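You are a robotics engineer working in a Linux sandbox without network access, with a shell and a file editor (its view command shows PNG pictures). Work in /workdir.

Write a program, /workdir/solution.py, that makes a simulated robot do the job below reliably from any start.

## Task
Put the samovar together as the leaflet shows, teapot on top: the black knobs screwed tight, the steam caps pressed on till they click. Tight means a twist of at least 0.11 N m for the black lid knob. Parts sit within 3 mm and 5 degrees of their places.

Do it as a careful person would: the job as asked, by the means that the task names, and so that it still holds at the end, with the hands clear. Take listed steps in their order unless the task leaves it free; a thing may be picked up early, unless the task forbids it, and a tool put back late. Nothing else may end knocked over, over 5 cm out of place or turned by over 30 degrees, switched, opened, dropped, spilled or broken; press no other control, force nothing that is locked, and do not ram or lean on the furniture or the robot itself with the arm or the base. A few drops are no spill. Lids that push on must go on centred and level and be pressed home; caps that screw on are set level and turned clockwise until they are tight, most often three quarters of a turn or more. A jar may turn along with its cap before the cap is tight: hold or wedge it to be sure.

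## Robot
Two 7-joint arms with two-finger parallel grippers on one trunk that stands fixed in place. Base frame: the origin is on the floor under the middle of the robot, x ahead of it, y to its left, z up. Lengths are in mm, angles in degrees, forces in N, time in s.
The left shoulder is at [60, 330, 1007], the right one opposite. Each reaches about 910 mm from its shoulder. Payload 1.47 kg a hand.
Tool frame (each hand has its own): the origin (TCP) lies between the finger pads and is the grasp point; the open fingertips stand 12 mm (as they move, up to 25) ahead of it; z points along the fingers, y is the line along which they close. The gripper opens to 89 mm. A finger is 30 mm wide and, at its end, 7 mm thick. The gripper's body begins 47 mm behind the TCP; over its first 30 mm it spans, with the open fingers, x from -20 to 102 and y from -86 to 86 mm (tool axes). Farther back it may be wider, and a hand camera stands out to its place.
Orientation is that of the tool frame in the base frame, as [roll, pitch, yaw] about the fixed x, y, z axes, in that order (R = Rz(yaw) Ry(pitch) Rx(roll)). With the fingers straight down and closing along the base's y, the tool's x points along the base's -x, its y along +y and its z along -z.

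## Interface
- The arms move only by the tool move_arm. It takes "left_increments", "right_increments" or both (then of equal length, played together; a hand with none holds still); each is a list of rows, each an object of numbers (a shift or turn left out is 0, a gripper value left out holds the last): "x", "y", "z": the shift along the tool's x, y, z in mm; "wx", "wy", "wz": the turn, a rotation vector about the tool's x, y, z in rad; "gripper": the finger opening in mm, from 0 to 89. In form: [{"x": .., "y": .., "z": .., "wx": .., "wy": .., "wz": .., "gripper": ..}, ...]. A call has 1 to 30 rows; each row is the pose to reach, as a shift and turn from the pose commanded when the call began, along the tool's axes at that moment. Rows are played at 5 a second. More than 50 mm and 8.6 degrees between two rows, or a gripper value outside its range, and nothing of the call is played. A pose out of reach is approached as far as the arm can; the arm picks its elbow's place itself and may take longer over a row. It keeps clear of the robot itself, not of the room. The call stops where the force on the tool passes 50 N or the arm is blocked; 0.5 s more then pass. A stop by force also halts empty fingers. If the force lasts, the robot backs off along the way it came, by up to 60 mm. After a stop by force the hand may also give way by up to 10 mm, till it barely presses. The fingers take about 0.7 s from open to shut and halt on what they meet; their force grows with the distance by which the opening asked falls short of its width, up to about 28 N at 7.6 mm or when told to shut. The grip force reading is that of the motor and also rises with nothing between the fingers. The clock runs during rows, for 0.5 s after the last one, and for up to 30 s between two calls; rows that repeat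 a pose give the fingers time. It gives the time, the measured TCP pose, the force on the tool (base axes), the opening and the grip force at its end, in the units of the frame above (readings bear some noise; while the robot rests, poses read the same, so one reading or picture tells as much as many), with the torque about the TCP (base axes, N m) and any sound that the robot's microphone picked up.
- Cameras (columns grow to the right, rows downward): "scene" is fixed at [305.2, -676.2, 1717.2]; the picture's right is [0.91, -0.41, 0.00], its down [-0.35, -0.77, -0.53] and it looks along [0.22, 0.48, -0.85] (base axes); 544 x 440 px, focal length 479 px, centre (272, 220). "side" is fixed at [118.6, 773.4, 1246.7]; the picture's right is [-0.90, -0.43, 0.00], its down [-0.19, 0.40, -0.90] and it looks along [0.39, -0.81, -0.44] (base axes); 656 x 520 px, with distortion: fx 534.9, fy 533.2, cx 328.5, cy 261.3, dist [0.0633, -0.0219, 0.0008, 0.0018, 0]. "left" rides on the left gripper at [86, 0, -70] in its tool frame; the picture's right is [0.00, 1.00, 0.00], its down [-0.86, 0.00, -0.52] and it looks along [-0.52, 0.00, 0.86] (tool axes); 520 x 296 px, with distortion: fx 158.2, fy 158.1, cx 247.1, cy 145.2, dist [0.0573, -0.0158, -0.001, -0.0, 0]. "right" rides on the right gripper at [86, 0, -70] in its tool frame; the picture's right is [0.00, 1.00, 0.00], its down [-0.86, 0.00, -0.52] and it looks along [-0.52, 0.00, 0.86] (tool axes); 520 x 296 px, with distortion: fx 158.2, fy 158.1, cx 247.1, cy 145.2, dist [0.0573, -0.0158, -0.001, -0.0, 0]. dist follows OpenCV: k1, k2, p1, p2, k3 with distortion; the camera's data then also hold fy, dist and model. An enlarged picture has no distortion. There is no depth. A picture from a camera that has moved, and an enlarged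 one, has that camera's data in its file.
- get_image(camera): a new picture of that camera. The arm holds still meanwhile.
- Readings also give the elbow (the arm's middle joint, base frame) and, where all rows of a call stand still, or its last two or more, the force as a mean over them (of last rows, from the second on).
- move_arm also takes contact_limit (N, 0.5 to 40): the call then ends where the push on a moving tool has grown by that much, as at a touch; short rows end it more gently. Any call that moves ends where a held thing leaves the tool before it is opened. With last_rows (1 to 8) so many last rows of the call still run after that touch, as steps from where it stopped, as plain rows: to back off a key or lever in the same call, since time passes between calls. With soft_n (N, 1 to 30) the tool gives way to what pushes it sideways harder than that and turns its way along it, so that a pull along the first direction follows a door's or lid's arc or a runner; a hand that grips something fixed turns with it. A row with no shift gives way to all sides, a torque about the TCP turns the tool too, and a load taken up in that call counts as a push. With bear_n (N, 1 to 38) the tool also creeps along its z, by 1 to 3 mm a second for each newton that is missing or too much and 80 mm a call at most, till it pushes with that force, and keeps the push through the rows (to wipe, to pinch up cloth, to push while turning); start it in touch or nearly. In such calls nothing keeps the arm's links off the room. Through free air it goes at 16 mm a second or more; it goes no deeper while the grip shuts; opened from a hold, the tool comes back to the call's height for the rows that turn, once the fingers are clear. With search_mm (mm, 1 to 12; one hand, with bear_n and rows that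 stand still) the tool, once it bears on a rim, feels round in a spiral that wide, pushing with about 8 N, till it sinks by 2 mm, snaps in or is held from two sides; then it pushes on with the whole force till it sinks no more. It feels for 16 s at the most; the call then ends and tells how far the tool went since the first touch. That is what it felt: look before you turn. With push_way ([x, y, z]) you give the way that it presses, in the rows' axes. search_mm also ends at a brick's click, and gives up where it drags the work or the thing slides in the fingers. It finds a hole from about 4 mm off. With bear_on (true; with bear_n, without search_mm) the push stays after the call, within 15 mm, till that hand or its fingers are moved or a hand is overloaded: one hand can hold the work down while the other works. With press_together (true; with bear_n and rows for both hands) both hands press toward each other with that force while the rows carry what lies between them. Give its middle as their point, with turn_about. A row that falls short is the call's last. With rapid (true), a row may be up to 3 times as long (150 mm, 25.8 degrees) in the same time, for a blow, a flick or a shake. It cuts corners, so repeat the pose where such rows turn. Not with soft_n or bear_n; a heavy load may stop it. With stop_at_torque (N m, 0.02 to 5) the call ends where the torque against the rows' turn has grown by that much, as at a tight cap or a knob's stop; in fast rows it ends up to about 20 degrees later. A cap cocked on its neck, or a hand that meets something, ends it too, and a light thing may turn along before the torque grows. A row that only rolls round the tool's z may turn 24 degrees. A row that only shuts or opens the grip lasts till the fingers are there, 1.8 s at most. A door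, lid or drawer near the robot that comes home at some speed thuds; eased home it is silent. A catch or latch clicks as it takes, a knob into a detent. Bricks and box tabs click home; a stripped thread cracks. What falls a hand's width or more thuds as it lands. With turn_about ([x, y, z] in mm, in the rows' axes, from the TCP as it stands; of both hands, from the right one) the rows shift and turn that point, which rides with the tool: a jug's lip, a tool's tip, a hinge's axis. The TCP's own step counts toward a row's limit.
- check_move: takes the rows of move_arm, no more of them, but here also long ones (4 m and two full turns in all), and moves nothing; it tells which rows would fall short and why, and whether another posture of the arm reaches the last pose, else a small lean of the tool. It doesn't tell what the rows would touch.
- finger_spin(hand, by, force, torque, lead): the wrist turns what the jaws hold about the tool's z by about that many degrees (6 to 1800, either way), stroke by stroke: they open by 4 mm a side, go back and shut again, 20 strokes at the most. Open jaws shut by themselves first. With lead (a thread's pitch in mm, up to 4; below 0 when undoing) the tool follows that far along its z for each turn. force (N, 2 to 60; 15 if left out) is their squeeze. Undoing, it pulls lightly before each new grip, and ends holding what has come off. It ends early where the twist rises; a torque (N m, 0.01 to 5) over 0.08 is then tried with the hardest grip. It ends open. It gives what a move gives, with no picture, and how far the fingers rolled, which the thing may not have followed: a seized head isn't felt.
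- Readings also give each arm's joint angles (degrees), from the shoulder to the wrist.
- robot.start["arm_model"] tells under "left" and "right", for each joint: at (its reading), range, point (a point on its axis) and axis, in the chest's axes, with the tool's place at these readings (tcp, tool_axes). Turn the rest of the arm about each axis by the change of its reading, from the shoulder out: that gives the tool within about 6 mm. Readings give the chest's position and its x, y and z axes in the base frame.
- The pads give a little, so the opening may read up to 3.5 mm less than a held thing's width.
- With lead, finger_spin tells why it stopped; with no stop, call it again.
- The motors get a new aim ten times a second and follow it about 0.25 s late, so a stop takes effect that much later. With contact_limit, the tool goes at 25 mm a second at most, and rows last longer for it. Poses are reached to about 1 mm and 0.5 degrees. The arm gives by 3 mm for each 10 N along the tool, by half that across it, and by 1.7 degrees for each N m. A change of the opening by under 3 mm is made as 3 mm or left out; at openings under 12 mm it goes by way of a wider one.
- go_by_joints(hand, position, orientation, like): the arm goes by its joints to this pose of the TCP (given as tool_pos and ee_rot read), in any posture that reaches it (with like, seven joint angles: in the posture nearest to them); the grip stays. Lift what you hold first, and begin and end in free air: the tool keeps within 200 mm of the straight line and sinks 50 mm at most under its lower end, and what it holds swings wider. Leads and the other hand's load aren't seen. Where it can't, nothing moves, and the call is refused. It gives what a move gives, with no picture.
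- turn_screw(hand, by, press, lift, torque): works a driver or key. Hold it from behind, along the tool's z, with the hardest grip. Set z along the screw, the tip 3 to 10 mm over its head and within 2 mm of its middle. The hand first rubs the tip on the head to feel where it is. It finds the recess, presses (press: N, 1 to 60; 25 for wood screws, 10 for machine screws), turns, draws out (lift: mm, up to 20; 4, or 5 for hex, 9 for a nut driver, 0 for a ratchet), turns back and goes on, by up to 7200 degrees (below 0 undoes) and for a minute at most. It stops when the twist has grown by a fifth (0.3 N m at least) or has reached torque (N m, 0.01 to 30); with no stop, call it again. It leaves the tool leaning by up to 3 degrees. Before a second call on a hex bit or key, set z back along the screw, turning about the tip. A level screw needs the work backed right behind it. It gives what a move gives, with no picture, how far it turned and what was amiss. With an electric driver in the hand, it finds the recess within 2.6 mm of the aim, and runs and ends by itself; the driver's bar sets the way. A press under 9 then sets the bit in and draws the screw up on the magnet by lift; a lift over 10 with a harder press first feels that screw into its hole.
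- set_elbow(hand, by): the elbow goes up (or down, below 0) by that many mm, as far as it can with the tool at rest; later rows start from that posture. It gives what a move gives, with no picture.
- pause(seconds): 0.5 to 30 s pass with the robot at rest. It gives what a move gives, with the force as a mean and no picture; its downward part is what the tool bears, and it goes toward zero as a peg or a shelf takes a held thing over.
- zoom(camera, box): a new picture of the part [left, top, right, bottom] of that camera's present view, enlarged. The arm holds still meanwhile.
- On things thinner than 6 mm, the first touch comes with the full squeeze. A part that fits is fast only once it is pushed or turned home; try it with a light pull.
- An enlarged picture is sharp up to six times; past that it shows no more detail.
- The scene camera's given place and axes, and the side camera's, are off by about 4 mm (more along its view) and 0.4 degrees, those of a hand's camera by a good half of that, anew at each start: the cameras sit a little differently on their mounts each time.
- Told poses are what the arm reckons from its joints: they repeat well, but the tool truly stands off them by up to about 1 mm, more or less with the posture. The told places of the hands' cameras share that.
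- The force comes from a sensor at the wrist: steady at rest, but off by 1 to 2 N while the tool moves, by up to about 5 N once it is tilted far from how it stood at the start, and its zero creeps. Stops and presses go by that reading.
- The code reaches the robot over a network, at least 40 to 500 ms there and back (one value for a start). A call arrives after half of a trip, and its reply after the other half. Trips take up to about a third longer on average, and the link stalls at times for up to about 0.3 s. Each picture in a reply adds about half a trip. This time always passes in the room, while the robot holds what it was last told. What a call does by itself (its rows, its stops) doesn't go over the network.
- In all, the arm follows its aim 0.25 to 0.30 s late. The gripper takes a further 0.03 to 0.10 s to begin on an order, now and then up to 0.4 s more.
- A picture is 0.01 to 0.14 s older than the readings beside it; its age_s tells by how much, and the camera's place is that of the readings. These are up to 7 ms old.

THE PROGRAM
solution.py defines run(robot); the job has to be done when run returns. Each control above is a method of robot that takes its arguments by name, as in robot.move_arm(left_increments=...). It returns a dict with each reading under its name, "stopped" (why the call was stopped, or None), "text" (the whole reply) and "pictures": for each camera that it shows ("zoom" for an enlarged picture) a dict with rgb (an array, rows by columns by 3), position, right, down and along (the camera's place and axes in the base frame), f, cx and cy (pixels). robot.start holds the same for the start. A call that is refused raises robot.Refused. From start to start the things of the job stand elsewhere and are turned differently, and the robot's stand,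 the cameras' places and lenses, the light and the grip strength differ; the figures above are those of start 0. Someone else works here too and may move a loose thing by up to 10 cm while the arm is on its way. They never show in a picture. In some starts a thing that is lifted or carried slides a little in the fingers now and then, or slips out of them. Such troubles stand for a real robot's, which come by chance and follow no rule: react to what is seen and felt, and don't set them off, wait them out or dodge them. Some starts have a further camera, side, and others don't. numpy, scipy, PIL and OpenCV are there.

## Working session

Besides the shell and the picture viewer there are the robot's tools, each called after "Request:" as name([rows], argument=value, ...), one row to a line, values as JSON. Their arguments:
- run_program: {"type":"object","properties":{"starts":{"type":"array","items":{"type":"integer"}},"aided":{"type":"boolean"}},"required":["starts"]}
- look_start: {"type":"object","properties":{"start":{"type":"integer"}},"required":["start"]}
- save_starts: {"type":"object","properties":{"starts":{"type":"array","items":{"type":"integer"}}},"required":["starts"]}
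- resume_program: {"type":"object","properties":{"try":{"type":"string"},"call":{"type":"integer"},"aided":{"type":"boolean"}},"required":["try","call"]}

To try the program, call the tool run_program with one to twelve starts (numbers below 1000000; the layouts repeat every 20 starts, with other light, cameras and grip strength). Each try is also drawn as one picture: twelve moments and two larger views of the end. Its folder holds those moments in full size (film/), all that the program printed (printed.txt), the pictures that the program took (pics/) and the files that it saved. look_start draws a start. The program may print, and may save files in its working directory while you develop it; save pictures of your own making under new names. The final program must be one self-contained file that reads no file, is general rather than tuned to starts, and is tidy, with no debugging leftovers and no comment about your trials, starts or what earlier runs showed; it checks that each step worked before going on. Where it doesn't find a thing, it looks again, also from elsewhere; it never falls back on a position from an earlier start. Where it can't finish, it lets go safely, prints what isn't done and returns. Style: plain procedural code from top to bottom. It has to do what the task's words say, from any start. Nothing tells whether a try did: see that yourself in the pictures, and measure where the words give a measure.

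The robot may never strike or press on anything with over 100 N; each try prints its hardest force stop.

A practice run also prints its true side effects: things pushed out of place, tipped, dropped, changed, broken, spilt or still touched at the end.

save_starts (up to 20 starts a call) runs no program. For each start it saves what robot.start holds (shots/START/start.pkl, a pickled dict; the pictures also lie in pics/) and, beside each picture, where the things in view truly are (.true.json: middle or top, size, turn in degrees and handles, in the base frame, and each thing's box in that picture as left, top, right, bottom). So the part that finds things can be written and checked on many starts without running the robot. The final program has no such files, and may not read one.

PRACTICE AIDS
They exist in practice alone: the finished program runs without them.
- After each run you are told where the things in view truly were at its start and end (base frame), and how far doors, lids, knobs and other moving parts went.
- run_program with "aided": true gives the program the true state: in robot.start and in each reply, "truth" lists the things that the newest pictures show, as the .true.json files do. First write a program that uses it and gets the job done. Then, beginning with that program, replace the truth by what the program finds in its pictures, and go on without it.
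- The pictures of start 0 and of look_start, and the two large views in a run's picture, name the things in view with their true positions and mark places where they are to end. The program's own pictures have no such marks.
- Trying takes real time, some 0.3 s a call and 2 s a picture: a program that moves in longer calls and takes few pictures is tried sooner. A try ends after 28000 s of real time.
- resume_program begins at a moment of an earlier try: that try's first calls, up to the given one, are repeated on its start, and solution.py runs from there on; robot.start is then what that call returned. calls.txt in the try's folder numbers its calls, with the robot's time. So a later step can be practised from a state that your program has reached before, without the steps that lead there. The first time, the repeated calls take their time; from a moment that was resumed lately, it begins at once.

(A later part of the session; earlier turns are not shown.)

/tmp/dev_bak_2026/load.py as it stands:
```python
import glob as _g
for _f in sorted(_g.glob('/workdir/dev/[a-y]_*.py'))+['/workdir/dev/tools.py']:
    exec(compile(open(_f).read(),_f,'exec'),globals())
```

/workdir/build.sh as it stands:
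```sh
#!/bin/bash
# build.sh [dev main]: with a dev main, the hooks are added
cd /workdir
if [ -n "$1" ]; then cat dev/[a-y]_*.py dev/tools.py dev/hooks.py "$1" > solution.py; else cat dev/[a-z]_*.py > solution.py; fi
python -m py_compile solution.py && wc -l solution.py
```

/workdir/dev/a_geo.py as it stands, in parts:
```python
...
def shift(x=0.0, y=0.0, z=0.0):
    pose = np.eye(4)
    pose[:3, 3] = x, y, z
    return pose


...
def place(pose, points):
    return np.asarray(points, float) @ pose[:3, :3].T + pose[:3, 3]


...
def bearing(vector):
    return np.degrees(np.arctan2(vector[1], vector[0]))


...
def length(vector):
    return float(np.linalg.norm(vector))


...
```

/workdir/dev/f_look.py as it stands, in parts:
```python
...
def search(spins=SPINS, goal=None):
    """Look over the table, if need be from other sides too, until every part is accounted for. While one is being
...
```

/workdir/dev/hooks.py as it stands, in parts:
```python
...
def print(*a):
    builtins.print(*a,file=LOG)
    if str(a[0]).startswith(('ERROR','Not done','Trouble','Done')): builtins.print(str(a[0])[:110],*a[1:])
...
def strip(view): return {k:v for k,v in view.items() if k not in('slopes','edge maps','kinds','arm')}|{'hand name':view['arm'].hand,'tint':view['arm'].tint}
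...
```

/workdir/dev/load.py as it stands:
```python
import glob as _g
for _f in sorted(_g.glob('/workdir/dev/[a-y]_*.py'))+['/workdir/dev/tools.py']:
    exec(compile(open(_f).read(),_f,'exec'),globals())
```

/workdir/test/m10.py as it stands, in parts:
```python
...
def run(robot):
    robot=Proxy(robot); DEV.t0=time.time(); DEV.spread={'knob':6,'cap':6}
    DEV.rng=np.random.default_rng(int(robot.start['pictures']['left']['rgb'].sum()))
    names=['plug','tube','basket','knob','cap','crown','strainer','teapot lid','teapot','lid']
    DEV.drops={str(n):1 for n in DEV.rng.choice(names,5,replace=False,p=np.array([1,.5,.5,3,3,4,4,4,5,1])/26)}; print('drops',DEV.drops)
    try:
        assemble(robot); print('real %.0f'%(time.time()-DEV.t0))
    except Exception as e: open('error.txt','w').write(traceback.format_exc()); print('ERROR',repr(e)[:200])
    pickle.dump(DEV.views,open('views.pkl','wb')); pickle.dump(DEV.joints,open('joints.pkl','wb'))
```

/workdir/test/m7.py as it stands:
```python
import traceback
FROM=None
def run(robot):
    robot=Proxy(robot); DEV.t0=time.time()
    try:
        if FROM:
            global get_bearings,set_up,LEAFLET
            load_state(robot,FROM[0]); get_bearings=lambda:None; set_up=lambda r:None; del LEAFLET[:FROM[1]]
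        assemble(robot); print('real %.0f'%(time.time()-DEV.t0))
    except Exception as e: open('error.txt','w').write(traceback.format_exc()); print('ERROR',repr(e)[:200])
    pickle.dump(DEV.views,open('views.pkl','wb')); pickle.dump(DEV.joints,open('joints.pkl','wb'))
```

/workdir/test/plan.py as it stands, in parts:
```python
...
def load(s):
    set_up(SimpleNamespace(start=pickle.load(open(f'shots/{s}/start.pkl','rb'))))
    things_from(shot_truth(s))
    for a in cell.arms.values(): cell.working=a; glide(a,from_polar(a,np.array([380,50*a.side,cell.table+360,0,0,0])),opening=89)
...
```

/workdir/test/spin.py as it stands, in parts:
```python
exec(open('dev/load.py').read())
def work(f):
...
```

```bash
cd /workdir && sed -n 195,262p runs/026_start77/log.txt | cut -c1-230
```

```text
     truth crown [444.0, 30.0, 981.0] yaw 135.0 tilt 24 [935.0, 1028.0]
STEP crown final  left [442.2 19.6 1004.9 | az -167.3 lean 23.8] [444.0 40.5 989.1 | az -149.2 lean 0.0] [-24. -57.  69. 125.  18.  62.  59.] real 1379
  fit76 #604 locate crown share 0.94 d[ 0.14 -0.1   0.33 -0.17  0.18  0.28] -> [445.4 39.7 958.8 | az -167.0 lean 23.6]
    #606 t1158 move_arm left n2 {'contact_limit': 3} p[442.5, 19.4, 1005.6] F[1.1, -0.6, -0.2] T[0.1, 0.16, 0.11] o88.8 g0.1  
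  fit77 #609 check_hold crown share 0.87 d[-0.14 -0.21  0.07 -0.07 -0.15 -0.07] -> [445.3 39.5 989.8 | az -167.0 lean 23.4]
  fit78 #611 sight crown share 0.75 d[-1.72 -0.63 -0.38  0.    0.    0.  ] -> [442.2 39.9 963.0 | az 0.0 lean 0.0]
  fit79 #613 check_hold crown share 0.84 d[ 0.06  0.05 -0.05 -0.01 -0.04 -0.  ] -> [442.0 39.5 982.0 | az -149.4 lean 0.1]
    #616 t1170 move_arm left n5 {'contact_limit': 4} p[443.0, 40.1, 989.8] F[0.7, -0.5, 0.0] T[0.05, -0.01, 0.02] o84.4 g27.4 stopped in row 5 (left hand): touch 
  caught crown False pull -0.85 lowered 0.0
  fit80 #621 seen_pose crown share 0.91 d[ 1.76  0.15 -0.04 -0.16  0.17 -0.  ] -> [444.0 40.0 938.3 | az -149.2 lean 0.2]
     truth crown [444.0, 40.0, 963.0] yaw 149.0 tilt 0 [938.0, 988.0]
  fit81 #624 check_plug crown share 0.69 d[ 1.26 -0.03  0.   -0.13 -0.11  0.33] -> [337.6 39.3 816.0 | az 90.0 lean 0.2]
  == state 10 at call 624
STEP teapot final  left [244.1 -273.0 818.2 | az -163.7 lean 8.0] [444.0 37.4 1052.2 | az 90.1 lean 8.0] [-17. -55.  52. 147.  48.  71. -39.] real 1422
    #628 t1201 move_arm left n20 {} p[218.7, -178.2, 939.9] F[0.1, 0.0, -0.4] T[0.0, 0.03, 0.01] o70.8 g0.0  {'left hand out of reach, approached as far as the arm can': 'row 20 (row 20: the arm would meet the other arm; short by 
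    #629 t1202 move_arm left n7 {} p[218.9, -177.8, 939.9] F[0.1, 0.1, -0.3] T[-0.01, 0.03, 0.01] o70.8 g0.0  {'left hand out of reach, approached as far as the arm can': 'row 1 (row 1: the arm would meet the other arm; short by 4
Trouble with the teapot: the left hand fell short
  recover #629
    #630 t1203 pause left n0 {'seconds': 1} p[218.9, -177.8, 939.8] F[0.13, 0.2, -0.36] T[-0.02, 0.03, 0.01] o70.8 g0.0  
  stock82 #649 missing []
STEP teapot final  left [244.1 -274.3 818.2 | az 166.3 lean 8.0] [442.7 37.7 1052.2 | az 60.1 lean 8.0] [-94. -24.  34. 114.  13.  86. -13.] real 1460
    #653 t1260 move_arm left n11 {} p[234.6, -235.3, 939.4] F[0.3, 0.1, -0.1] T[-0.02, 0.05, 0.01] o70.8 g0.1  {'left hand out of reach, approached as far as the arm can': 'row 6 (row 6: the arm would meet the other arm; short by 
Trouble with the teapot: the left hand fell short
  recover #653
    #654 t1262 pause left n0 {'seconds': 1} p[234.4, -235.0, 939.7] F[0.24, 0.07, 0.15] T[0.01, 0.05, 0.01] o70.8 g0.1  
  stock83 #674 missing []
STEP teapot final  left [243.9 -275.0 818.2 | az -28.7 lean 8.0] [442.1 38.1 1052.2 | az -134.9 lean 8.0] [-99. -25.  38. 113.  15.  87. -15.] real 1498
  fit84 #678 locate teapot share 0.76 d[-0.2   0.07  0.03  0.    0.   -0.06] -> [241.4 -273.6 740.4 | az -163.7 lean 0.0]
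    #680 t1324 move_arm left n2 {'contact_limit': 3} p[243.4, -274.4, 818.3] F[0.5, 0.1, -0.2] T[0.0, 0.08, 0.03] o70.8 g0.1  
  fit85 #683 check_hold teapot share 0.80 d[-0.19  0.08  0.18 -0.    0.1  -0.09] -> [240.5 -273.3 785.0 | az -163.8 lean 0.1]
  fit86 #686 sight teapot share 0.79 d[0.26 0.09 0.   0.   0.   0.  ] -> [444.2 40.1 983.4 | az 0.0 lean 0.0]
  fit87 #687 check_hold teapot share 0.82 d[-0.57 -0.75 -5.21 -0.65  0.43 -0.05] -> [444.3 39.2 998.9 | az 90.5 lean 0.9]
    #690 t1340 move_arm left n3 {'contact_limit': 4} p[442.5, 38.4, 1057.6] F[0.3, -0.2, -1.8] T[0.03, 0.06, 0.03] o53.6 g27.5 stopped in row 3 (left hand): touch 
  caught teapot False pull -0.17 lowered 0.1
  fit88 #695 seen_pose teapot share 0.80 d[-0.03 -0.26 -0.11  0.08 -0.05 -0.32] -> [444.2 39.8 974.3 | az 89.8 lean 0.1]
     truth teapot [444.0, 40.0, 1006.0] yaw -90.0 tilt 0 [974.0, 1037.0]
  == state 11 at call 695
STEP strainer final  right [441.5 -366.4 800.1 | az 64.0 lean 8.0] [444.2 37.1 1063.1 | az 89.7 lean 8.0] [-29. -20. -17. 114.  -6.  85.   5.] real 1531
  fit89 #700 locate strainer share 0.90 d[ 0.59 -0.29 -0.11  0.    0.    0.  ] -> [443.4 -364.2 740.3 | az 64.0 lean 0.0]
    #702 t1361 move_arm right n2 {'contact_limit': 3} p[441.6, -366.7, 799.3] F[-0.4, 1.2, -0.9] T[-0.14, -0.09, -0.01] o68.8 g0.1  
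  fit90 #705 check_hold strainer share 0.87 d[-0.19  0.16 -0.19  0.34  0.27 -0.33] -> [442.7 -363.6 785.4 | az 63.6 lean 0.3]
  DROP strainer [-1.2 2.1 311.5 | az 89.5 lean 0.2]
Trouble with the tea strainer: test drop
  recover #709
    #710 t1374 pause right n0 {'seconds': 1} p[444.2, 38.9, 1137.3] F[-0.55, 1.1, -1.13] T[-0.12, -0.09, 0.0] o66.0 g0.1  
  look_for strainer 8 True NONE 0s
  stock91 #729 missing ['strainer']
  aloft92 #737 strainer 3 [-0.0 0.1 262.4 | az 89.6 lean 0.9] L1 5s
     truth strainer [444.0, 40.0, 1025.0] yaw 132.0 tilt 0 [1003.0, 1047.0]
STEP strainer final  left [446.7 41.1 1062.5 | az -165.4 lean 7.4] [444.2 37.1 1063.1 | az 89.7 lean 8.0] [-12. -37.  62. 116.  -6.  69.  73.] real 1593
  fit93 #742 locate strainer share 0.91 d[-0.5   0.3   0.36  0.48  0.53 -0.  ] -> [444.3 40.1 1003.1 | az -165.3 lean 0.3]
    #744 t1454 move_arm left n2 {'contact_limit': 3} p[446.7, 40.9, 1062.4] F[0.3, 0.1, 0.2] T[0.0, 0.05, 0.02] o68.8 g0.0  
    #746 t1460 move_arm left n15 {'contact_limit': 8} p[446.2, 38.6, 1062.6] F[0.5, -0.1, -0.2] T[0.03, 0.08, 0.03] o52.8 g27.5 stopped in row 15 (left hand): touch {'left hand out of reach, approached as far as the arm can': 'row
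    #748 t1462 move_arm left n3 {} p[445.1, 37.2, 1067.5] F[0.3, 0.0, 0.0] T[0.01, 0.06, 0.03] o60.0 g0.1  {'left hand out of reach, approached as far as the arm can': 'row 1 (row 1: joint 7 at its end (1 is at the shoulder); shor
Trouble with the tea strainer: the left hand fell short
  recover #748
    #749 t1463 pause left n0 {'seconds': 1} p[445.0, 37.7, 1068.0] F[0.56, -0.02, -0.19] T[0.04, 0.07, 0.03] o60.0 g0.1  
    #750 t1464 move_arm left n1 {'contact_limit': 12} p[445.2, 37.0, 1071.2] F[0.4, -0.2, -0.2] T[0.05, 0.08, 0.04] o60.0 g0.0  {'left hand out of reach, approached as far as the arm can': 'row 1 (row 1: joint 7 at its end (1 is a
    #751 t1465 move_arm left n20 {} p[444.0, 37.9, 1076.9] F[0.2, -0.4, -0.3] T[0.06, 0.05, 0.03] o60.0 g0.2  {'left hand out of reach, approached as far as the arm can': 'row 1 (row 1: joint 7 at its end (1 is at the shoulder); s
Trouble with the tea strainer: the left hand fell short
  recover #751
    #752 t1467 pause left n0 {'seconds': 1} p[444.3, 38.0, 1076.7] F[0.57, -0.03, -0.09] T[0.03, 0.11, 0.04] o60.0 g0.0  
    #756 t1482 go_by_joints left n0 {'hand': 'left', 'position': [304.1, 620.9, 1101.1], 'orientation': [-179.9, -0.2000000000000003, 49.99999999999999], 'like': [-50, -25, 0, 115, 0, 88, 0]} p[303.7, 620.8, 1101.4] F[0.2, -0.3, 0
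STEP strainer final seated left [446.7 41.1 1062.5 | az -165.4 lean 7.4] [444.2 37.1 1063.1 | az 89.7 lean 8.0] [-45. -19.  -4. 114.  -2.  85.   2.] real 1625
  fit94 #759 locate strainer share 0.89 d[ 0.8   1.05  0.24 -0.15  0.04  0.  ] -> [445.0 40.9 1003.6 | az 89.7 lean 0.2]
    #761 t1492 move_arm left n2 {'contact_limit': 3} p[444.6, 37.5, 1063.3] F[0.6, -0.2, -0.1] T[0.02, 0.1, 0.04] o68.8 g0.1  
  fit95 #764 check_hold strainer share 0.81 d[ 0.05 -0.19 -0.37  0.2  -0.04  0.04] -> [444.7 41.1 1052.5 | az 89.7 lean 0.0]
  fit96 #766 sight strainer share 0.68 d[ 0.57  1.09 -0.03  0.    0.    0.  ] -> [444.8 40.9 1029.3 | az 0.0 lean 0.0]
```

```bash
cd /workdir && sed -n 312,332p runs/026_start78/log.txt | cut -c1-230; echo; grep -n "STEP teapot" runs/026_start76/log.txt | cut -c1-200; sed -n '/state 10/,+22p' runs/026_start76/log.txt | cut -c1-230
```

```text
  recover #808
    #809 t1609 pause right n0 {'seconds': 1} p[549.7, 87.8, 1136.2] F[0.28, -0.42, 0.22] T[0.09, 0.07, 0.0] o66.4 g0.1  
  look_for strainer 8 True [734.4 -445.9 762.1 | az -111.4 lean 83.4] L83 0s
  look_for strainer 2 True NONE 1s
  stock135 #833 missing ['strainer']
    #835 t1662 go_by_joints right n0 {'hand': 'right', 'position': [304.0, -621.4, 1099.6], 'orientation': [179.9, 0.2000000000000003, -50.09999999999999], 'like': [-50, -25, 0, 115, 0, 88, 0]} p[303.8, -621.8, 1099.4] F[0.2, -0.3
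  aloft136 #842 strainer 3 [1.1 -1.3 262.7 | az 90.0 lean 0.6] L1 5s
     truth strainer [546.0, 89.0, 1025.0] yaw -178.0 tilt 0 [1003.0, 1047.0]
STEP strainer final  left [543.1 87.9 1062.0 | az -149.3 lean 8.5] [546.2 92.3 1062.3 | az 90.6 lean 8.0] [ 39.  -2.  15. 104. -40.  80.  96.] real 1868
  fit137 #845 locate strainer share 0.94 d[-0.35  0.26  0.09  0.14  0.72  0.  ] -> [545.8 89.5 1002.4 | az -149.3 lean 0.1]
    #847 t1692 move_arm left n2 {'contact_limit': 3} p[543.3, 88.5, 1061.9] F[-0.3, 0.1, -0.1] T[-0.06, 0.01, 0.0] o68.8 g0.1  
    #849 t1699 move_arm left n17 {'contact_limit': 8} p[545.5, 92.0, 1062.5] F[-0.5, 0.0, 0.6] T[-0.04, 0.02, 0.0] o52.8 g23.9  {'left hand out of reach, approached as far as the arm can': 'row 14 (row 14: joint 7 at its end (1 is
    #851 t1701 move_arm left n3 {} p[544.7, 94.3, 1072.1] F[-0.3, -0.2, -0.3] T[-0.02, -0.01, 0.01] o60.0 g0.1  {'left hand out of reach, approached as far as the arm can': 'row 1 (row 1: joint 7 at its end (1 is at the shoulder);
Trouble with the tea strainer: the left hand fell short
  recover #851
    #852 t1702 pause left n0 {'seconds': 1} p[544.8, 94.4, 1071.9] F[-0.34, -0.21, -0.26] T[-0.02, -0.01, 0.01] o60.0 g0.0  
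    #853 t1703 move_arm left n1 {'contact_limit': 12} p[544.6, 95.4, 1075.7] F[-0.4, -0.3, -0.3] T[-0.02, -0.02, 0.01] o60.0 g0.0  {'left hand out of reach, approached as far as the arm can': 'row 1 (row 1: joint 7 at its end (1 i
    #857 t1718 go_by_joints left n0 {'hand': 'left', 'position': [304.4, 620.7, 1099.4], 'orientation': [179.9, -0.09999999999999377, 49.800000000000004], 'like': [-50, -25, 0, 115, 0, 88, 0]} p[304.3, 620.9, 1099.4] F[0.0, -0.2, 
STEP strainer final seated left [543.1 87.9 1062.0 | az -149.3 lean 8.5] [546.2 92.3 1062.3 | az 90.6 lean 8.0] [-45. -19.  -4. 114.  -1.  85.   1.] real 1893
  fit138 #860 locate strainer share 0.98 d[ 0.63 -0.31  0.03 -0.01  0.   -0.  ] -> [546.8 89.2 1002.6 | az 90.6 lean 0.0]
    #862 t1727 move_arm left n2 {'contact_limit': 3} p[546.4, 91.8, 1063.0] F[-0.2, 0.2, -0.2] T[-0.08, 0.02, 0.02] o69.2 g0.0  

261:STEP teapot final  right [458.0 -413.2 818.0 | az -132.1 lean 8.0] [593.8 -60.9 1052.0 | az 44.7 lean 8.0] [-14. -20.  44. 138.  22.  43. -16.] real 1523
281:STEP teapot final seated right [458.0 -413.2 818.0 | az -132.1 lean 8.0] [593.8 -60.9 1052.0 | az 44.7 lean 8.0] [-36.  11.  42. 100.  35.  70. -94.] real 1681
292:STEP teapot relay  right [511.9 -157.7 1052.9 | az 58.3 lean 67.4] [483.2 -258.0 815.1 | az 90.0 lean 61.0] [-39.  11.  45. 100.  34.  70. -93.] real 1740
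333:STEP teapot relay  right [522.5 -172.2 1064.5 | az 13.0 lean 76.0] [502.1 -244.9 813.0 | az 120.0 lean 61.0] [-41.  12.  48. 100.  33.  69. -93.] real 2100
  == state 10 at call 704
STEP teapot final  right [458.0 -413.2 818.0 | az -132.1 lean 8.0] [593.8 -60.9 1052.0 | az 44.7 lean 8.0] [-14. -20.  44. 138.  22.  43. -16.] real 1523
  fit109 #708 locate teapot share 0.82 d[-0.28  0.27 -0.16  0.    0.   -0.06] -> [456.0 -414.9 740.0 | az -87.2 lean 0.0]
    #710 t1321 move_arm right n2 {'contact_limit': 3} p[457.1, -413.2, 817.7] F[-0.4, -0.4, 0.4] T[0.03, -0.04, 0.01] o70.7 g0.0  
  fit110 #713 check_hold teapot share 0.80 d[ 0.44  0.73 -0.57  0.34 -0.17 -0.21] -> [456.4 -413.3 784.4 | az -87.4 lean 0.4]
    #714 t1329 move_arm right n20 {} p[394.9, -274.6, 983.2] F[-0.2, -0.7, 0.1] T[0.1, 0.0, 0.01] o0.0 g15.4 stopped in row 18 (right hand): the held thing left the tool {'heard': 'thud'}
Trouble with the teapot: stopped in row 18 (right hand): the held thing left the tool
  recover #714
    #715 t1330 pause right n0 {'seconds': 1} p[394.9, -274.6, 983.2] F[-0.26, -0.57, 0.2] T[0.05, -0.01, 0.01] o0.0 g16.1  {'heard': 'thud'}
  look_for teapot 8 True NONE 0s
  stock111 #733 missing ['teapot']
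  aloft112 #740 teapot 3 NONE 12s
     truth teapot [-193.0, -298.0, 31.0] yaw 142.0 tilt 0 [0.0, 63.0]
  look_for teapot 16 True NONE 0s
  stock113 #758 missing ['teapot']
  aloft114 #767 teapot 3 NONE 11s
     truth teapot [-193.0, -298.0, 31.0] yaw 142.0 tilt 0 [0.0, 63.0]
  look_for teapot 24 True NONE 0s
  stock115 #784 missing ['teapot']
  aloft116 #793 teapot 3 NONE 13s
     truth teapot [-193.0, -298.0, 31.0] yaw 142.0 tilt 0 [0.0, 63.0]
STEP teapot final seated right [458.0 -413.2 818.0 | az -132.1 lean 8.0] [593.8 -60.9 1052.0 | az 44.7 lean 8.0] [-36.  11.  42. 100.  35.  70. -94.] real 1681
  fit117 #798 locate teapot share 0.27 d[  4.43   6.38 -16.21  -0.79   0.58  -0.34] -> [600.1 -52.7 957.9 | az 89.4 lean 1.0]
```

```bash
cd /workdir && ./build.sh test/m7.py && python - <<'E'
import glob,re
for f in sorted(glob.glob('runs/*/log.txt')):
    L=open(f).read().split('\n')
    for i,l in enumerate(L):
        if 'held thing left' in l and l.lstrip().startswith('#'):
            st=[x for x in L[:i] if x.startswith('STEP')]
            name=st[-1].split(' [')[0][5:] if st else '?'
            p=re.search(r'p\[(.*?)\]',l).group(1); t=re.search(r' t(\d+)',l).group(1)
            nxt=[x.strip()[:90] for x in L[i:i+25] if 'look_for' in x or 'aloft' in x][:1]
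            end=[x for x in L if x.startswith(('Done','Not done'))]
            print(f[5:16],name,'|',p,'|',nxt,(end[-1][:8] if end else ''))
E
grep -l "would meet the other" runs/*/log.txt | wc -l; grep -c "fell short" runs/02[0-3]*/log.txt | grep -v ":0"
```

```text
2396 solution.py
018_start26 3 basket left | 486.0, 261.0, 965.5 | [] 
019_start49 knob final  right | 714.0, -111.6, 1007.3 | ['look_for knob 8 True [819.5 -53.4 751.9 | az 29.8 lean 89.8] L90 5s'] Not done
020_start43 pan relay  right | 493.5, -285.4, 792.2 | ['look_for pan 8 True [488.5 -304.4 739.5 | az -140.3 lean 0.0] L0 44s'] Done: th
020_start43 crown final  left | 326.2, 119.8, 1008.9 | ['look_for crown 8 True [318.0 147.5 739.5 | az 0.0 lean 0.0] L0 4s'] Done: th
020_start43 teapot lid final  right | 308.3, -106.5, 858.6 | ['look_for teapot lid 8 True [299.7 -103.2 739.5 | az -8.0 lean 0.0] L0 3s'] Done: th
020_start47 teapot lid relay  right | 476.2, -176.5, 812.4 | ['look_for teapot lid 8 True [482.8 -178.2 740.2 | az 4.0 lean 0.0] L0 14s'] Done: th
020_start47 strainer final  left | 322.2, -170.3, 1120.5 | ['look_for strainer 8 True [412.5 -354.6 762.8 | az -150.0 lean 83.7] L84 2s'] Done: th
020_start51 teapot final  right | 384.5, -271.5, 977.0 | ['look_for teapot 8 True [346.0 -324.8 740.0 | az 119.6 lean 0.0] L0 3s'] Done: th
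022_start57 tube final  left | 526.1, 143.6, 909.8 | [] Not done
022_start57 basket final  left | 375.6, 202.8, 949.3 | ['look_for basket 8 True [396.6 231.2 739.9 | az -4.0 lean 0.0] L0 4s'] Not done
022_start57 crown relay  left | 494.6, 352.5, 849.6 | ['look_for crown 8 True [558.4 215.1 789.8 | az 180.0 lean 0.0] L180 3s'] Not done
022_start57 crown relay  left | 495.3, 361.5, 849.8 | ['look_for crown 8 True [417.4 399.1 764.7 | az 124.8 lean 71.8] L72 1s'] Not done
022_start58 tube final  left | 722.5, 53.3, 914.2 | ['look_for tube 8 True [737.1 55.9 885.0 | az 176.0 lean 0.0] L180 2s'] Not done
022_start58 tube relay  left | 336.4, 85.8, 885.0 | ['look_for tube 8 True [364.3 126.1 761.9 | az 30.2 lean 89.8] L90 4s'] Not done
022_start58 tube relay  left | 599.2, 119.6, 985.5 | ['look_for tube 8 True [364.3 126.1 761.9 | az 30.2 lean 89.8] L90 4s'] Not done
022_start58 lid final  left | 373.4, 195.9, 850.4 | ['look_for lid 8 True [400.7 184.7 740.0 | az -3.9 lean 0.0] L0 2s'] Not done
022_start58 crown final  left | 399.7, 334.7, 878.2 | ['look_for crown 8 True [385.3 316.4 764.8 | az -108.6 lean 71.8] L72 1s'] Not done
022_start58 crown relay  left | 433.7, 481.8, 849.5 | ['look_for crown 8 True [439.5 519.2 765.1 | az -4.3 lean 72.0] L72 1s'] Not done
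022_start58 crown relay  left | 427.7, 470.6, 820.3 | ['look_for crown 8 True [424.9 477.6 765.3 | az 110.4 lean 72.3] L72 1s'] Not done
022_start58 crown relay  left | 403.9, 510.9, 879.8 | ['look_for crown 8 True [424.9 477.6 765.3 | az 110.4 lean 72.3] L72 1s'] Not done
022_start60 plug final  left | 454.7, 57.4, 876.5 | ['look_for plug 8 True [476.4 93.9 740.2 | az 119.1 lean 0.0] L0 6s'] Not done
022_start60 basket relay  right | 531.2, 15.0, 802.2 | ['look_for basket 8 True [477.9 57.6 758.7 | az -24.1 lean 87.9] L88 7s'] Not done
022_start63 crown relay  left | 473.5, 199.2, 776.2 | ['look_for crown 8 True [444.1 159.2 766.0 | az -127.1 lean 72.8] L73 3s'] Not done
022_start63 crown final  left | 462.9, 167.3, 893.3 | ['look_for crown 8 True [466.6 219.7 740.3 | az 0.0 lean 0.0] L0 3s'] Not done
022_start63 strainer final  right | 393.6, -391.1, 906.7 | ['look_for strainer 8 True [402.8 -423.3 740.3 | az 8.0 lean 0.0] L0 2s'] Not done
023_start67 pan relay  right | 420.2, -358.1, 813.2 | ['look_for pan 8 True [421.1 -354.1 739.4 | az 91.7 lean 0.0] L0 17s'] Not done
023_start67 teapot final  right | 305.2, -375.5, 862.1 | ['look_for teapot 8 True [308.1 -375.4 739.4 | az -89.7 lean 0.0] L0 2s'] Not done
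023_start67 teapot final  right | 443.5, -8.6, 1080.4 | ['look_for teapot 8 True NONE 0s'] Not done
023_start68 basket final  left | 767.5, 241.9, 915.8 | ['look_for basket 8 True [767.7 241.4 740.2 | az 0.0 lean 0.0] L0 6s'] Done: th
023_start69 cap final  left | 455.8, 60.5, 923.7 | ['look_for cap 8 True [502.2 105.7 754.7 | az 172.0 lean 0.0] L180 1s'] Done: th
023_start70 lid final  left | 364.7, 152.7, 849.9 | ['look_for lid 8 True [412.3 123.5 740.1 | az 175.1 lean 0.0] L0 3s'] Done: th
023_start70 teapot lid final  right | 423.3, -214.3, 825.8 | ['look_for teapot lid 8 True [426.2 -180.8 740.1 | az 8.0 lean 0.0] L0 2s'] Done: th
023_start73 basket final  left | 730.8, 116.2, 915.4 | ['look_for basket 8 True [735.6 119.4 740.0 | az -8.0 lean 0.0] L0 7s'] Done: th
023_start73 strainer final  right | 555.6, -369.8, 845.7 | ['look_for strainer 8 True [558.0 -372.1 740.0 | az 4.0 lean 0.0] L0 1s'] Done: th
025_start77 plug final  left | 380.8, 216.7, 940.7 | ['look_for plug 8 True [447.1 245.5 755.6 | az -129.7 lean 80.1] L100 5s'] Not done
025_start77 cap final  left | 522.8, 338.6, 815.1 | [] Not done
026_start76 teapot final  right | 394.9, -274.6, 983.2 | ['look_for teapot 8 True NONE 0s'] Not done
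026_start79 basket final  left | 722.4, 297.1, 914.4 | ['look_for basket 8 True [738.7 306.3 758.5 | az 33.5 lean 88.1] L88 2s'] Not done
4
runs/020_start47/log.txt:1
runs/022_start57/log.txt:2
runs/022_start63/log.txt:9
```

```bash
cd /workdir && cat dev/i_fasten.py; cat dev/b_parts.py
```

```text
# ---------------------------------------------------------------- screwing and pressing

TIGHT = 0.16
PITCH = 1.0


def swing_room(arm, point, sense):
    """How far the hand can swing round a knob one way before the fingers get near the chimney."""
    cloud = np.vstack([place(thing.pose, surface(SHAPES[thing.name], 2)) for thing in others() if thing.fitted])
    near = cloud[np.linalg.norm(cloud - point, axis=1) < 110]
    balls = np.column_stack([near, np.zeros(len(near))])
    for angle in range(4, 68, 4):
        poses = [raised(swung(arm.aim, point, sense * angle), height) for height in (0, -3)]
        if any(strain(arm, pose) == np.inf or arm_gap(arm, pose, opening, balls) < 2
               for pose in poses for opening in (arm.grip.width, arm.grip.slack)):
            break
    return sense * (angle - 4)


def screw_tight(arm):
    """Turn the knob in the fingers clockwise, stroke by stroke, until the wrist feels that it is tight."""
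    def stroke(start, end, press):
        angles = np.linspace(start, end, int(abs(end - start) / 8) + 2)[1:]
        depths = press + (turned + (start - angles).clip(0)) * PITCH / 360
        return [swung(raised(middle, -depth), point, each) for each, depth in zip(angles, depths)]

    def twist():
        return arm.torque[2] + np.cross(arm.pose[:3, 3] - point, arm.force)[2] / 1000

    middle, point = arm.pose, (arm.pose @ arm.hold)[:3, 3]
    first, last = swing_room(arm, point, 1), swing_room(arm, point, -1)
    angle, turned, careful, unloaded = 0.0, 0.0, 0, twist()
    while turned < 1500 and first - last > 10:
        if angle - last < 2:
            fingers(arm, arm.grip.slack)
            glide(arm, *stroke(angle, first, 0))
            angle, unloaded = first, twist()
            fingers(arm, 0)
            if abs(arm.opening - arm.grip.width) > 4:
                raise Trouble("it left the fingers")
        if careful > 0:
            play(arm, stroke(angle, angle - 3, 0) * 2)
            careful -= 1
        elif play(arm, stroke(angle, last, 0.4), stop_at_torque=0.06)["stopped"]:
            careful = 3
        now = difference(middle, arm.pose)[5]
        angle, turned = now, turned + angle - now
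        if twist() - unloaded >= TIGHT:
            return
        if twist() - unloaded > 0.05:
            careful = 3
    raise Trouble("it does not get tight")


def square_lid(arm, goal):
    """Tightening a knob turns the lid a little: lead it back by that knob."""
    lid = fitted("lid")
    for _ in range(4):
        fingers(arm, arm.grip.slack)
        sight(arm, goal)
        angle = np.clip(wrap(bearing(cell.boiler.pose[:3, 0]) - bearing(lid.pose[:3, 0]), 180), -6, 6)
        if abs(angle) < 1.2:
            return
        back = swung(np.eye(4), lid.pose[:3, 3], angle)
        fingers(arm, 0)
        play(arm, [back @ arm.aim] * 3, contact_limit=10)
        for thing in cell.things:
            if thing.fitted and thing.name in goal.guides:
                thing.pose = back @ thing.pose


def fasten_knob(arm, knob, goal):
    screw_tight(arm)
    knob.fitted = True
    try:
        square_lid(arm, goal)
    finally:
        knob.fitted = False


def fasten_cap(arm, cap, goal):
    """Press the cap in the fingers until it clicks; failing that, press it with the shut fingertips."""
    for depth in (9, 14):
        if "snap" not in cell.heard:
            play(arm, [raised(cap.pose, -depth) @ inverse(arm.hold)], 1.5, contact_limit=24)
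            play(arm, [raised(arm.pose, 1)])
    if "snap" not in cell.heard:
        let_go(arm)
        top = place(cap.pose, (0, 0, HEIGHTS["cap"]))
        touch = shift(*top - place(arm.aim, (0, 0, fingertip(0)))) @ arm.aim
        glide(arm, raised(touch, 16), opening=0)
        play(arm, [raised(touch, -12)], 2, contact_limit=26)
        glide(arm, raised(touch, 8))
    if "snap" not in cell.heard and seen_pose(arm, cap)[2, 3] > cap.pose[2, 3] + 1.5:
        raise Trouble("it does not click")


def fasten_pan(arm, pan, goal):
    """The boiler gives way easily: let the pan settle, see how far it really is in, and push it on."""
    for _ in range(4):
        fingers(arm, arm.grip.slack)
        sight(arm, goal)
        pan.pose = goal_of(goal.step).pose
        short = (seen_pose(arm, pan)[:3, 3] - pan.pose[:3, 3]) @ goal.way
        if short < 1:
            return
        fingers(arm, 0)
        play(arm, [drawn_out(goal, arm.aim, -short - 1.5)] * 2, contact_limit=5)


# ---------------------------------------------------------------- the parts; z = 0 is where each stands

ALONG_X = turn(y=90)
UPRIGHT_XZ = turn(x=90)

TAP_AT = shift(-107.9, 0, 0)
STUDS = [shift(0, 48, 0), shift(0, -48, 0)]
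VENTS = [shift(48, 0, 0), shift(-48, 0, 0)]

BOILER = [
    lathe("brass", [(0, 36.5), (42, 36.5), (29, 45.5), (29, 58.5), (48, 65), (62.5, 79), (71.3, 99), (72, 120),
                    (70.5, 145), (63.8, 171), (65, 172), (65, 175), (61.3, 175), (60.4, 172), (67, 145), (67, 99),
                    (62, 85), (48, 73), (35, 70), (24.5, 70), (24.5, 100), (28.5, 109.7), (25.9, 109.7), (22.4, 103),
                    (22.4, 70), (0, 70)]),
    lathe("brass", [(0, 67.5), (8, 67.5), (11.9, 71.4), (11.9, 99.4), (8.9, 99.4), (7.3, 97.8), (7.3, 75.2),
                    (0, 75.2)], TAP_AT),
    *rods("brass", [(-74, 0, 85.5), (-97, 0, 85.5)], 6.9),
    *rods("brass", [(-119, 0, 85.5), (-133, 0, 84.5), (-138.6, 0, 78.3), (-141, 0, 61)], 4.9),
    block("brass", (-54.3, 54.3), (-54.3, 54.3), (32.6, 36.5)),
    block("brass", (-54.3, 54.3), (-54.3, 54.3), (9.5, 12.6)),
    block("brass", (-52.8, -25.9), (-52.8, 52.8), (12.6, 32.6)),
    block("brass", (25.9, 52.8), (-52.8, 52.8), (12.6, 32.6)),
    *[item for x in (44, -44) for y in (44, -44) for item in rods("brass", [(x, y, 0), (x, y, 9.5)], 7)],
    *[item for side in (90, -90) for item in rods("brown", [(-21, side, 149), (21, side, 149)], 7)],
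]

SHAPES = {
    "boiler": BOILER,
    "plug": [lathe("brass", [(0, 0), (5.6, 0), (6.9, 1.3), (6.9, 24), (11, 24), (11, 26.8), (5, 29), (0, 29)]),
             prism("black", [(-4.5, 28.6), (4.5, 28.6), (16.6, 37.6), (18, 49.8), (9, 57.8), (-9, 57.8), (-18, 49.8),
                             (-16.6, 37.6)], -4.9, 4.9, UPRIGHT_XZ)],
    "pan": [block("black", (-63.8, 18.4), (-25.3, 25.3), (0, 2.1)),
            block("black", (-63.8, 18.4), (-25.3, -23.4), (2.1, 18.2)),
            block("black", (-63.8, 18.4), (23.4, 25.3), (2.1, 18.2)),
            block("black", (-63.8, -61.5), (-23.4, 23.4), (2.1, 18.2)),
            block("brass", (18.4, 21.3), (-29.8, 29.8), (0, 18.7)),
            *rods("brass", [(21.3, 0, 9.6), (43.4, 0, 9.6)], 3.7),
            lathe("black", [(0, 43.4), (5.8, 43.4), (8.2, 46.6), (8.2, 61.4), (5.6, 64.3), (0, 64.3)],
                  shift(z=9.6) @ ALONG_X)],
    "tube": [lathe("copper", [(20.6, 0), (21.85, 0), (21.85, 145), (20.6, 145)])],
    "basket": [lathe("black", [(0, 0), (15.8, 0), (18.6, 3), (18.6, 100.2), (21.4, 100.2), (21.4, 112.1),
                               (16.8, 112.1), (16.8, 3), (0, 3)])],
    "lid": [lathe("brass", [(55, 0), (57.4, 0), (57.4, 7), (65.9, 7), (65.9, 9), (48, 10.5), (26.9, 11), (25.9, 30),
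                            (22.3, 30), (22.3, 8.3), (55, 7)]),
            *[lathe("steel", [(0, 10), (3, 10), (3, 19.8), (1.9, 21.2), (0, 21.2)], at) for at in STUDS],
            *[lathe("brass", [(0, 10), (4, 10), (4, 17.9), (2.9, 19.1), (0, 19.1)], at) for at in VENTS]],
    "knob": [lathe("black", [(0, 0), (6.9, 0), (6.9, 10.8), (11.5, 13.8), (11.5, 23.8), (8, 26.8), (0, 26.8)])],
    "cap": [lathe("copper", [(0, 0), (8, 0), (8, 11.7), (3.7, 14.8), (0, 14.8)])],
    "crown": [lathe("brass", [(22.3, 0), (25.9, 0), (25.9, 28), (35.7, 35.6), (42.5, 49.9), (38.9, 49.9),
                              (30.9, 40.9), (30.9, 36), (22.3, 36)])],
    "teapot": [lathe("green", [(0, 0), (28.8, 0), (28.8, 6.2), (37.6, 14.2), (41.2, 24), (41.1, 33), (37, 43.8),
                               (27.5, 52.9), (27.5, 62.9), (25.2, 62.9), (25.2, 49), (0, 49)]),
               *rods("green", [(42, 0, 25), (54.2, 0, 32.7)], 6),
               *rods("green", [(54.2, 0, 32.7), (58.6, 0, 47.1)], 4.9),
               *rods("green", [(58.6, 0, 47.1), (67.6, 0, 57)], 3.7),
               *rods("green", [(-36, 0, 45.6), (-55.9, 0, 49.7), (-63.5, 0, 45.2), (-65.5, 0, 37), (-63.7, 0, 29.6),
                               (-58.6, 0, 25.9), (-43, 0, 22)], 3.8)],
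    "strainer": [lathe("steel", [(0, 0), (19, 0), (23.2, 4.9), (23.2, 33.9), (26.45, 33.9), (26.45, 43.9),
                                 (21.8, 43.9), (21, 5), (0, 2)])],
    "teapot lid": [lathe("green", [(0, 0), (19.2, 0), (20.5, 6.8), (26.4, 6.8), (26.4, 8.8), (18, 11), (5.1, 13.5),
                                   (0, 13.5)]),
                   lathe("black", [(0, 13.5), (5.1, 13.5), (7.95, 17.7), (7.95, 26.7), (5, 29.7), (0, 29.7)])],
    "ring": [lathe("brown", [(7, 0), (21, 0), (21, 16), (7, 16)])],
    "leaflet": [prism("paper", [(0, 0), (190, 0), (185, 265)], -210, 210, UPRIGHT_XZ)],
}

CLOUDS = {name: surface(solids, 12 if name == "leaflet" else 5) for name, solids in SHAPES.items()}
HEIGHTS = {name: cloud[:, 2].max() for name, cloud in CLOUDS.items()}

# A thing looks the same after 1 / symmetry of a turn.
ROUND = 24
SYMMETRY = dict.fromkeys(SHAPES, ROUND) | {"boiler": 1, "pan": 1, "teapot": 1, "leaflet": 1, "plug": 2, "lid": 2}
```

```bash
cd /workdir && cat > /tmp/o.py <<'E'
exec(open('dev/load.py').read())
import glob,re,pickle,os
for f in sorted(glob.glob('runs/*/log.txt')):
    L=[l for l in open(f) if 'would meet' in l]
    if not L: continue
    J={j[0]:j for j in pickle.load(open(f.replace('log.txt','joints.pkl'),'rb'))} if os.path.exists(f.replace('log.txt','joints.pkl')) else {}
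    for l in L[:6]:
        n=int(re.search(r'#(\d+)',l).group(1)); why=re.search(r'would meet [a-z ]*',l).group(0)
        if n in J:
            j=J[n]; P=shift(*j[3]); P[:3,:3]=Rotation.from_euler('xyz',j[4],degrees=True).as_matrix()
            s=np.array([60,330 if j[2]=='right' else -330,1007.])
            print(f[5:16],n,j[2],why,j[3],'az %.0f'%bearing(P[:3,0]),'cam %.0f'%length(place(P,(93,0,-85))-s),'flange %.0f'%length(place(P,(0,0,-247))-s),'tcp %.0f'%length(P[:3,3]-s))
        else: print(f[5:16],l[:110],why)
E
OMP_NUM_THREADS=1 python /tmp/o.py; grep -c "not in the fingers" runs/02*/log.txt | grep -v ":0"; grep -h leant runs/*/log.txt | wc -l
```

```text
018_start27 160 right would meet the other arm [213.0, 54.7, 849.9] az -172 cam 304 flange 329 tcp 352
018_start27 164 right would meet the other arm [212.5, 54.3, 869.1] az -172 cam 300 flange 335 tcp 344
020_start47 427 right would meet the other arm [171.4, 188.1, 850.5] az -150 cam 213 flange 200 tcp 239
022_start63 842 right would meet the other arm [295.8, 56.3, 794.8] az -58 cam 346 flange 179 tcp 419
022_start63 844 right would meet the other arm [295.9, 56.1, 794.7] az -58 cam 346 flange 179 tcp 419
022_start63 845 right would meet the other arm [295.9, 56.1, 794.7] az -58 cam 346 flange 179 tcp 419
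022_start63 847 right would meet the other arm [295.9, 56.1, 794.8] az -58 cam 346 flange 179 tcp 419
022_start63 849 right would meet the other arm [295.9, 56.1, 794.7] az -58 cam 346 flange 179 tcp 419
022_start63 851 right would meet the other arm [295.9, 56.1, 794.7] az -58 cam 346 flange 179 tcp 419
025_start78 326 left would meet the robot [357.3, 59.7, 848.9] az 15 cam 486 flange 358 tcp 515
025_start78 328 left would meet the robot [361.5, 173.2, 888.9] az 17 cam 589 flange 455 tcp 598
026_start77 628 left would meet the other arm [218.7, -178.2, 939.9] az -163 cam 156 flange 307 tcp 230
026_start77 629 left would meet the other arm [218.9, -177.8, 939.9] az -163 cam 156 flange 308 tcp 230
026_start77 653 left would meet the other arm [234.6, -235.3, 939.4] az 166 cam 152 flange 286 tcp 210
runs/022_start58/log.txt:1
7
```

```bash
cd /workdir && grep -o "^.\{0,60\}\|.\{0,100\}leant.\{0,140\}" /dev/null; grep -n leant runs/*/log.txt | sed 's/F\[.*g[0-9.]* //' | cut -c1-330
```

```text
runs/020_start46/log.txt:50:    #111 t279 move_arm right n1 {} p[545.0, -59.7, 780.7]  {'the right forearm leant on something, up to 5 N': ''}
runs/020_start46/log.txt:51:    #112 t280 move_arm right n3 {} p[545.3, -100.9, 801.3]  {'the right forearm leant on something, up to 5 N': ''}
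runs/023_start64/log.txt:44:    #101 t247 move_arm right n2 {'contact_limit': 3} p[545.1, -142.5, 767.6]  {'the right forearm leant on something, up to 7 N': ''}
runs/023_start64/log.txt:46:    #105 t252 move_arm right n3 {} p[550.3, -110.3, 790.4]  {'the right forearm leant on something, up to 39 N': '', 'hardest press of base, trunk or arm so far': '39 N'}
runs/023_start64/log.txt:47:    #106 t253 move_arm right n2 {} p[551.0, -109.7, 790.2] outside) {'the right forearm leant on something, up to 55 N': '', 'hardest press of base, trunk or arm so far': '54 N', 'stops so far': 1}
runs/023_start64/log.txt:50:    #107 t255 pause right n0 {'seconds': 1} p[551.1, -109.7, 790.2]  {'the right forearm leant on something, up to 6 N': '', 'hardest press of base, trunk or arm so far': '54 N', 'stops so far': 1}
runs/023_start64/log.txt:51:    #108 t256 move_arm right n3 {} p[544.6, -144.1, 810.8]  {'the right forearm leant on something, up to 6 N': '', 'hardest press of base, trunk or arm so far': '54 N', 'stops so far': 1}
```

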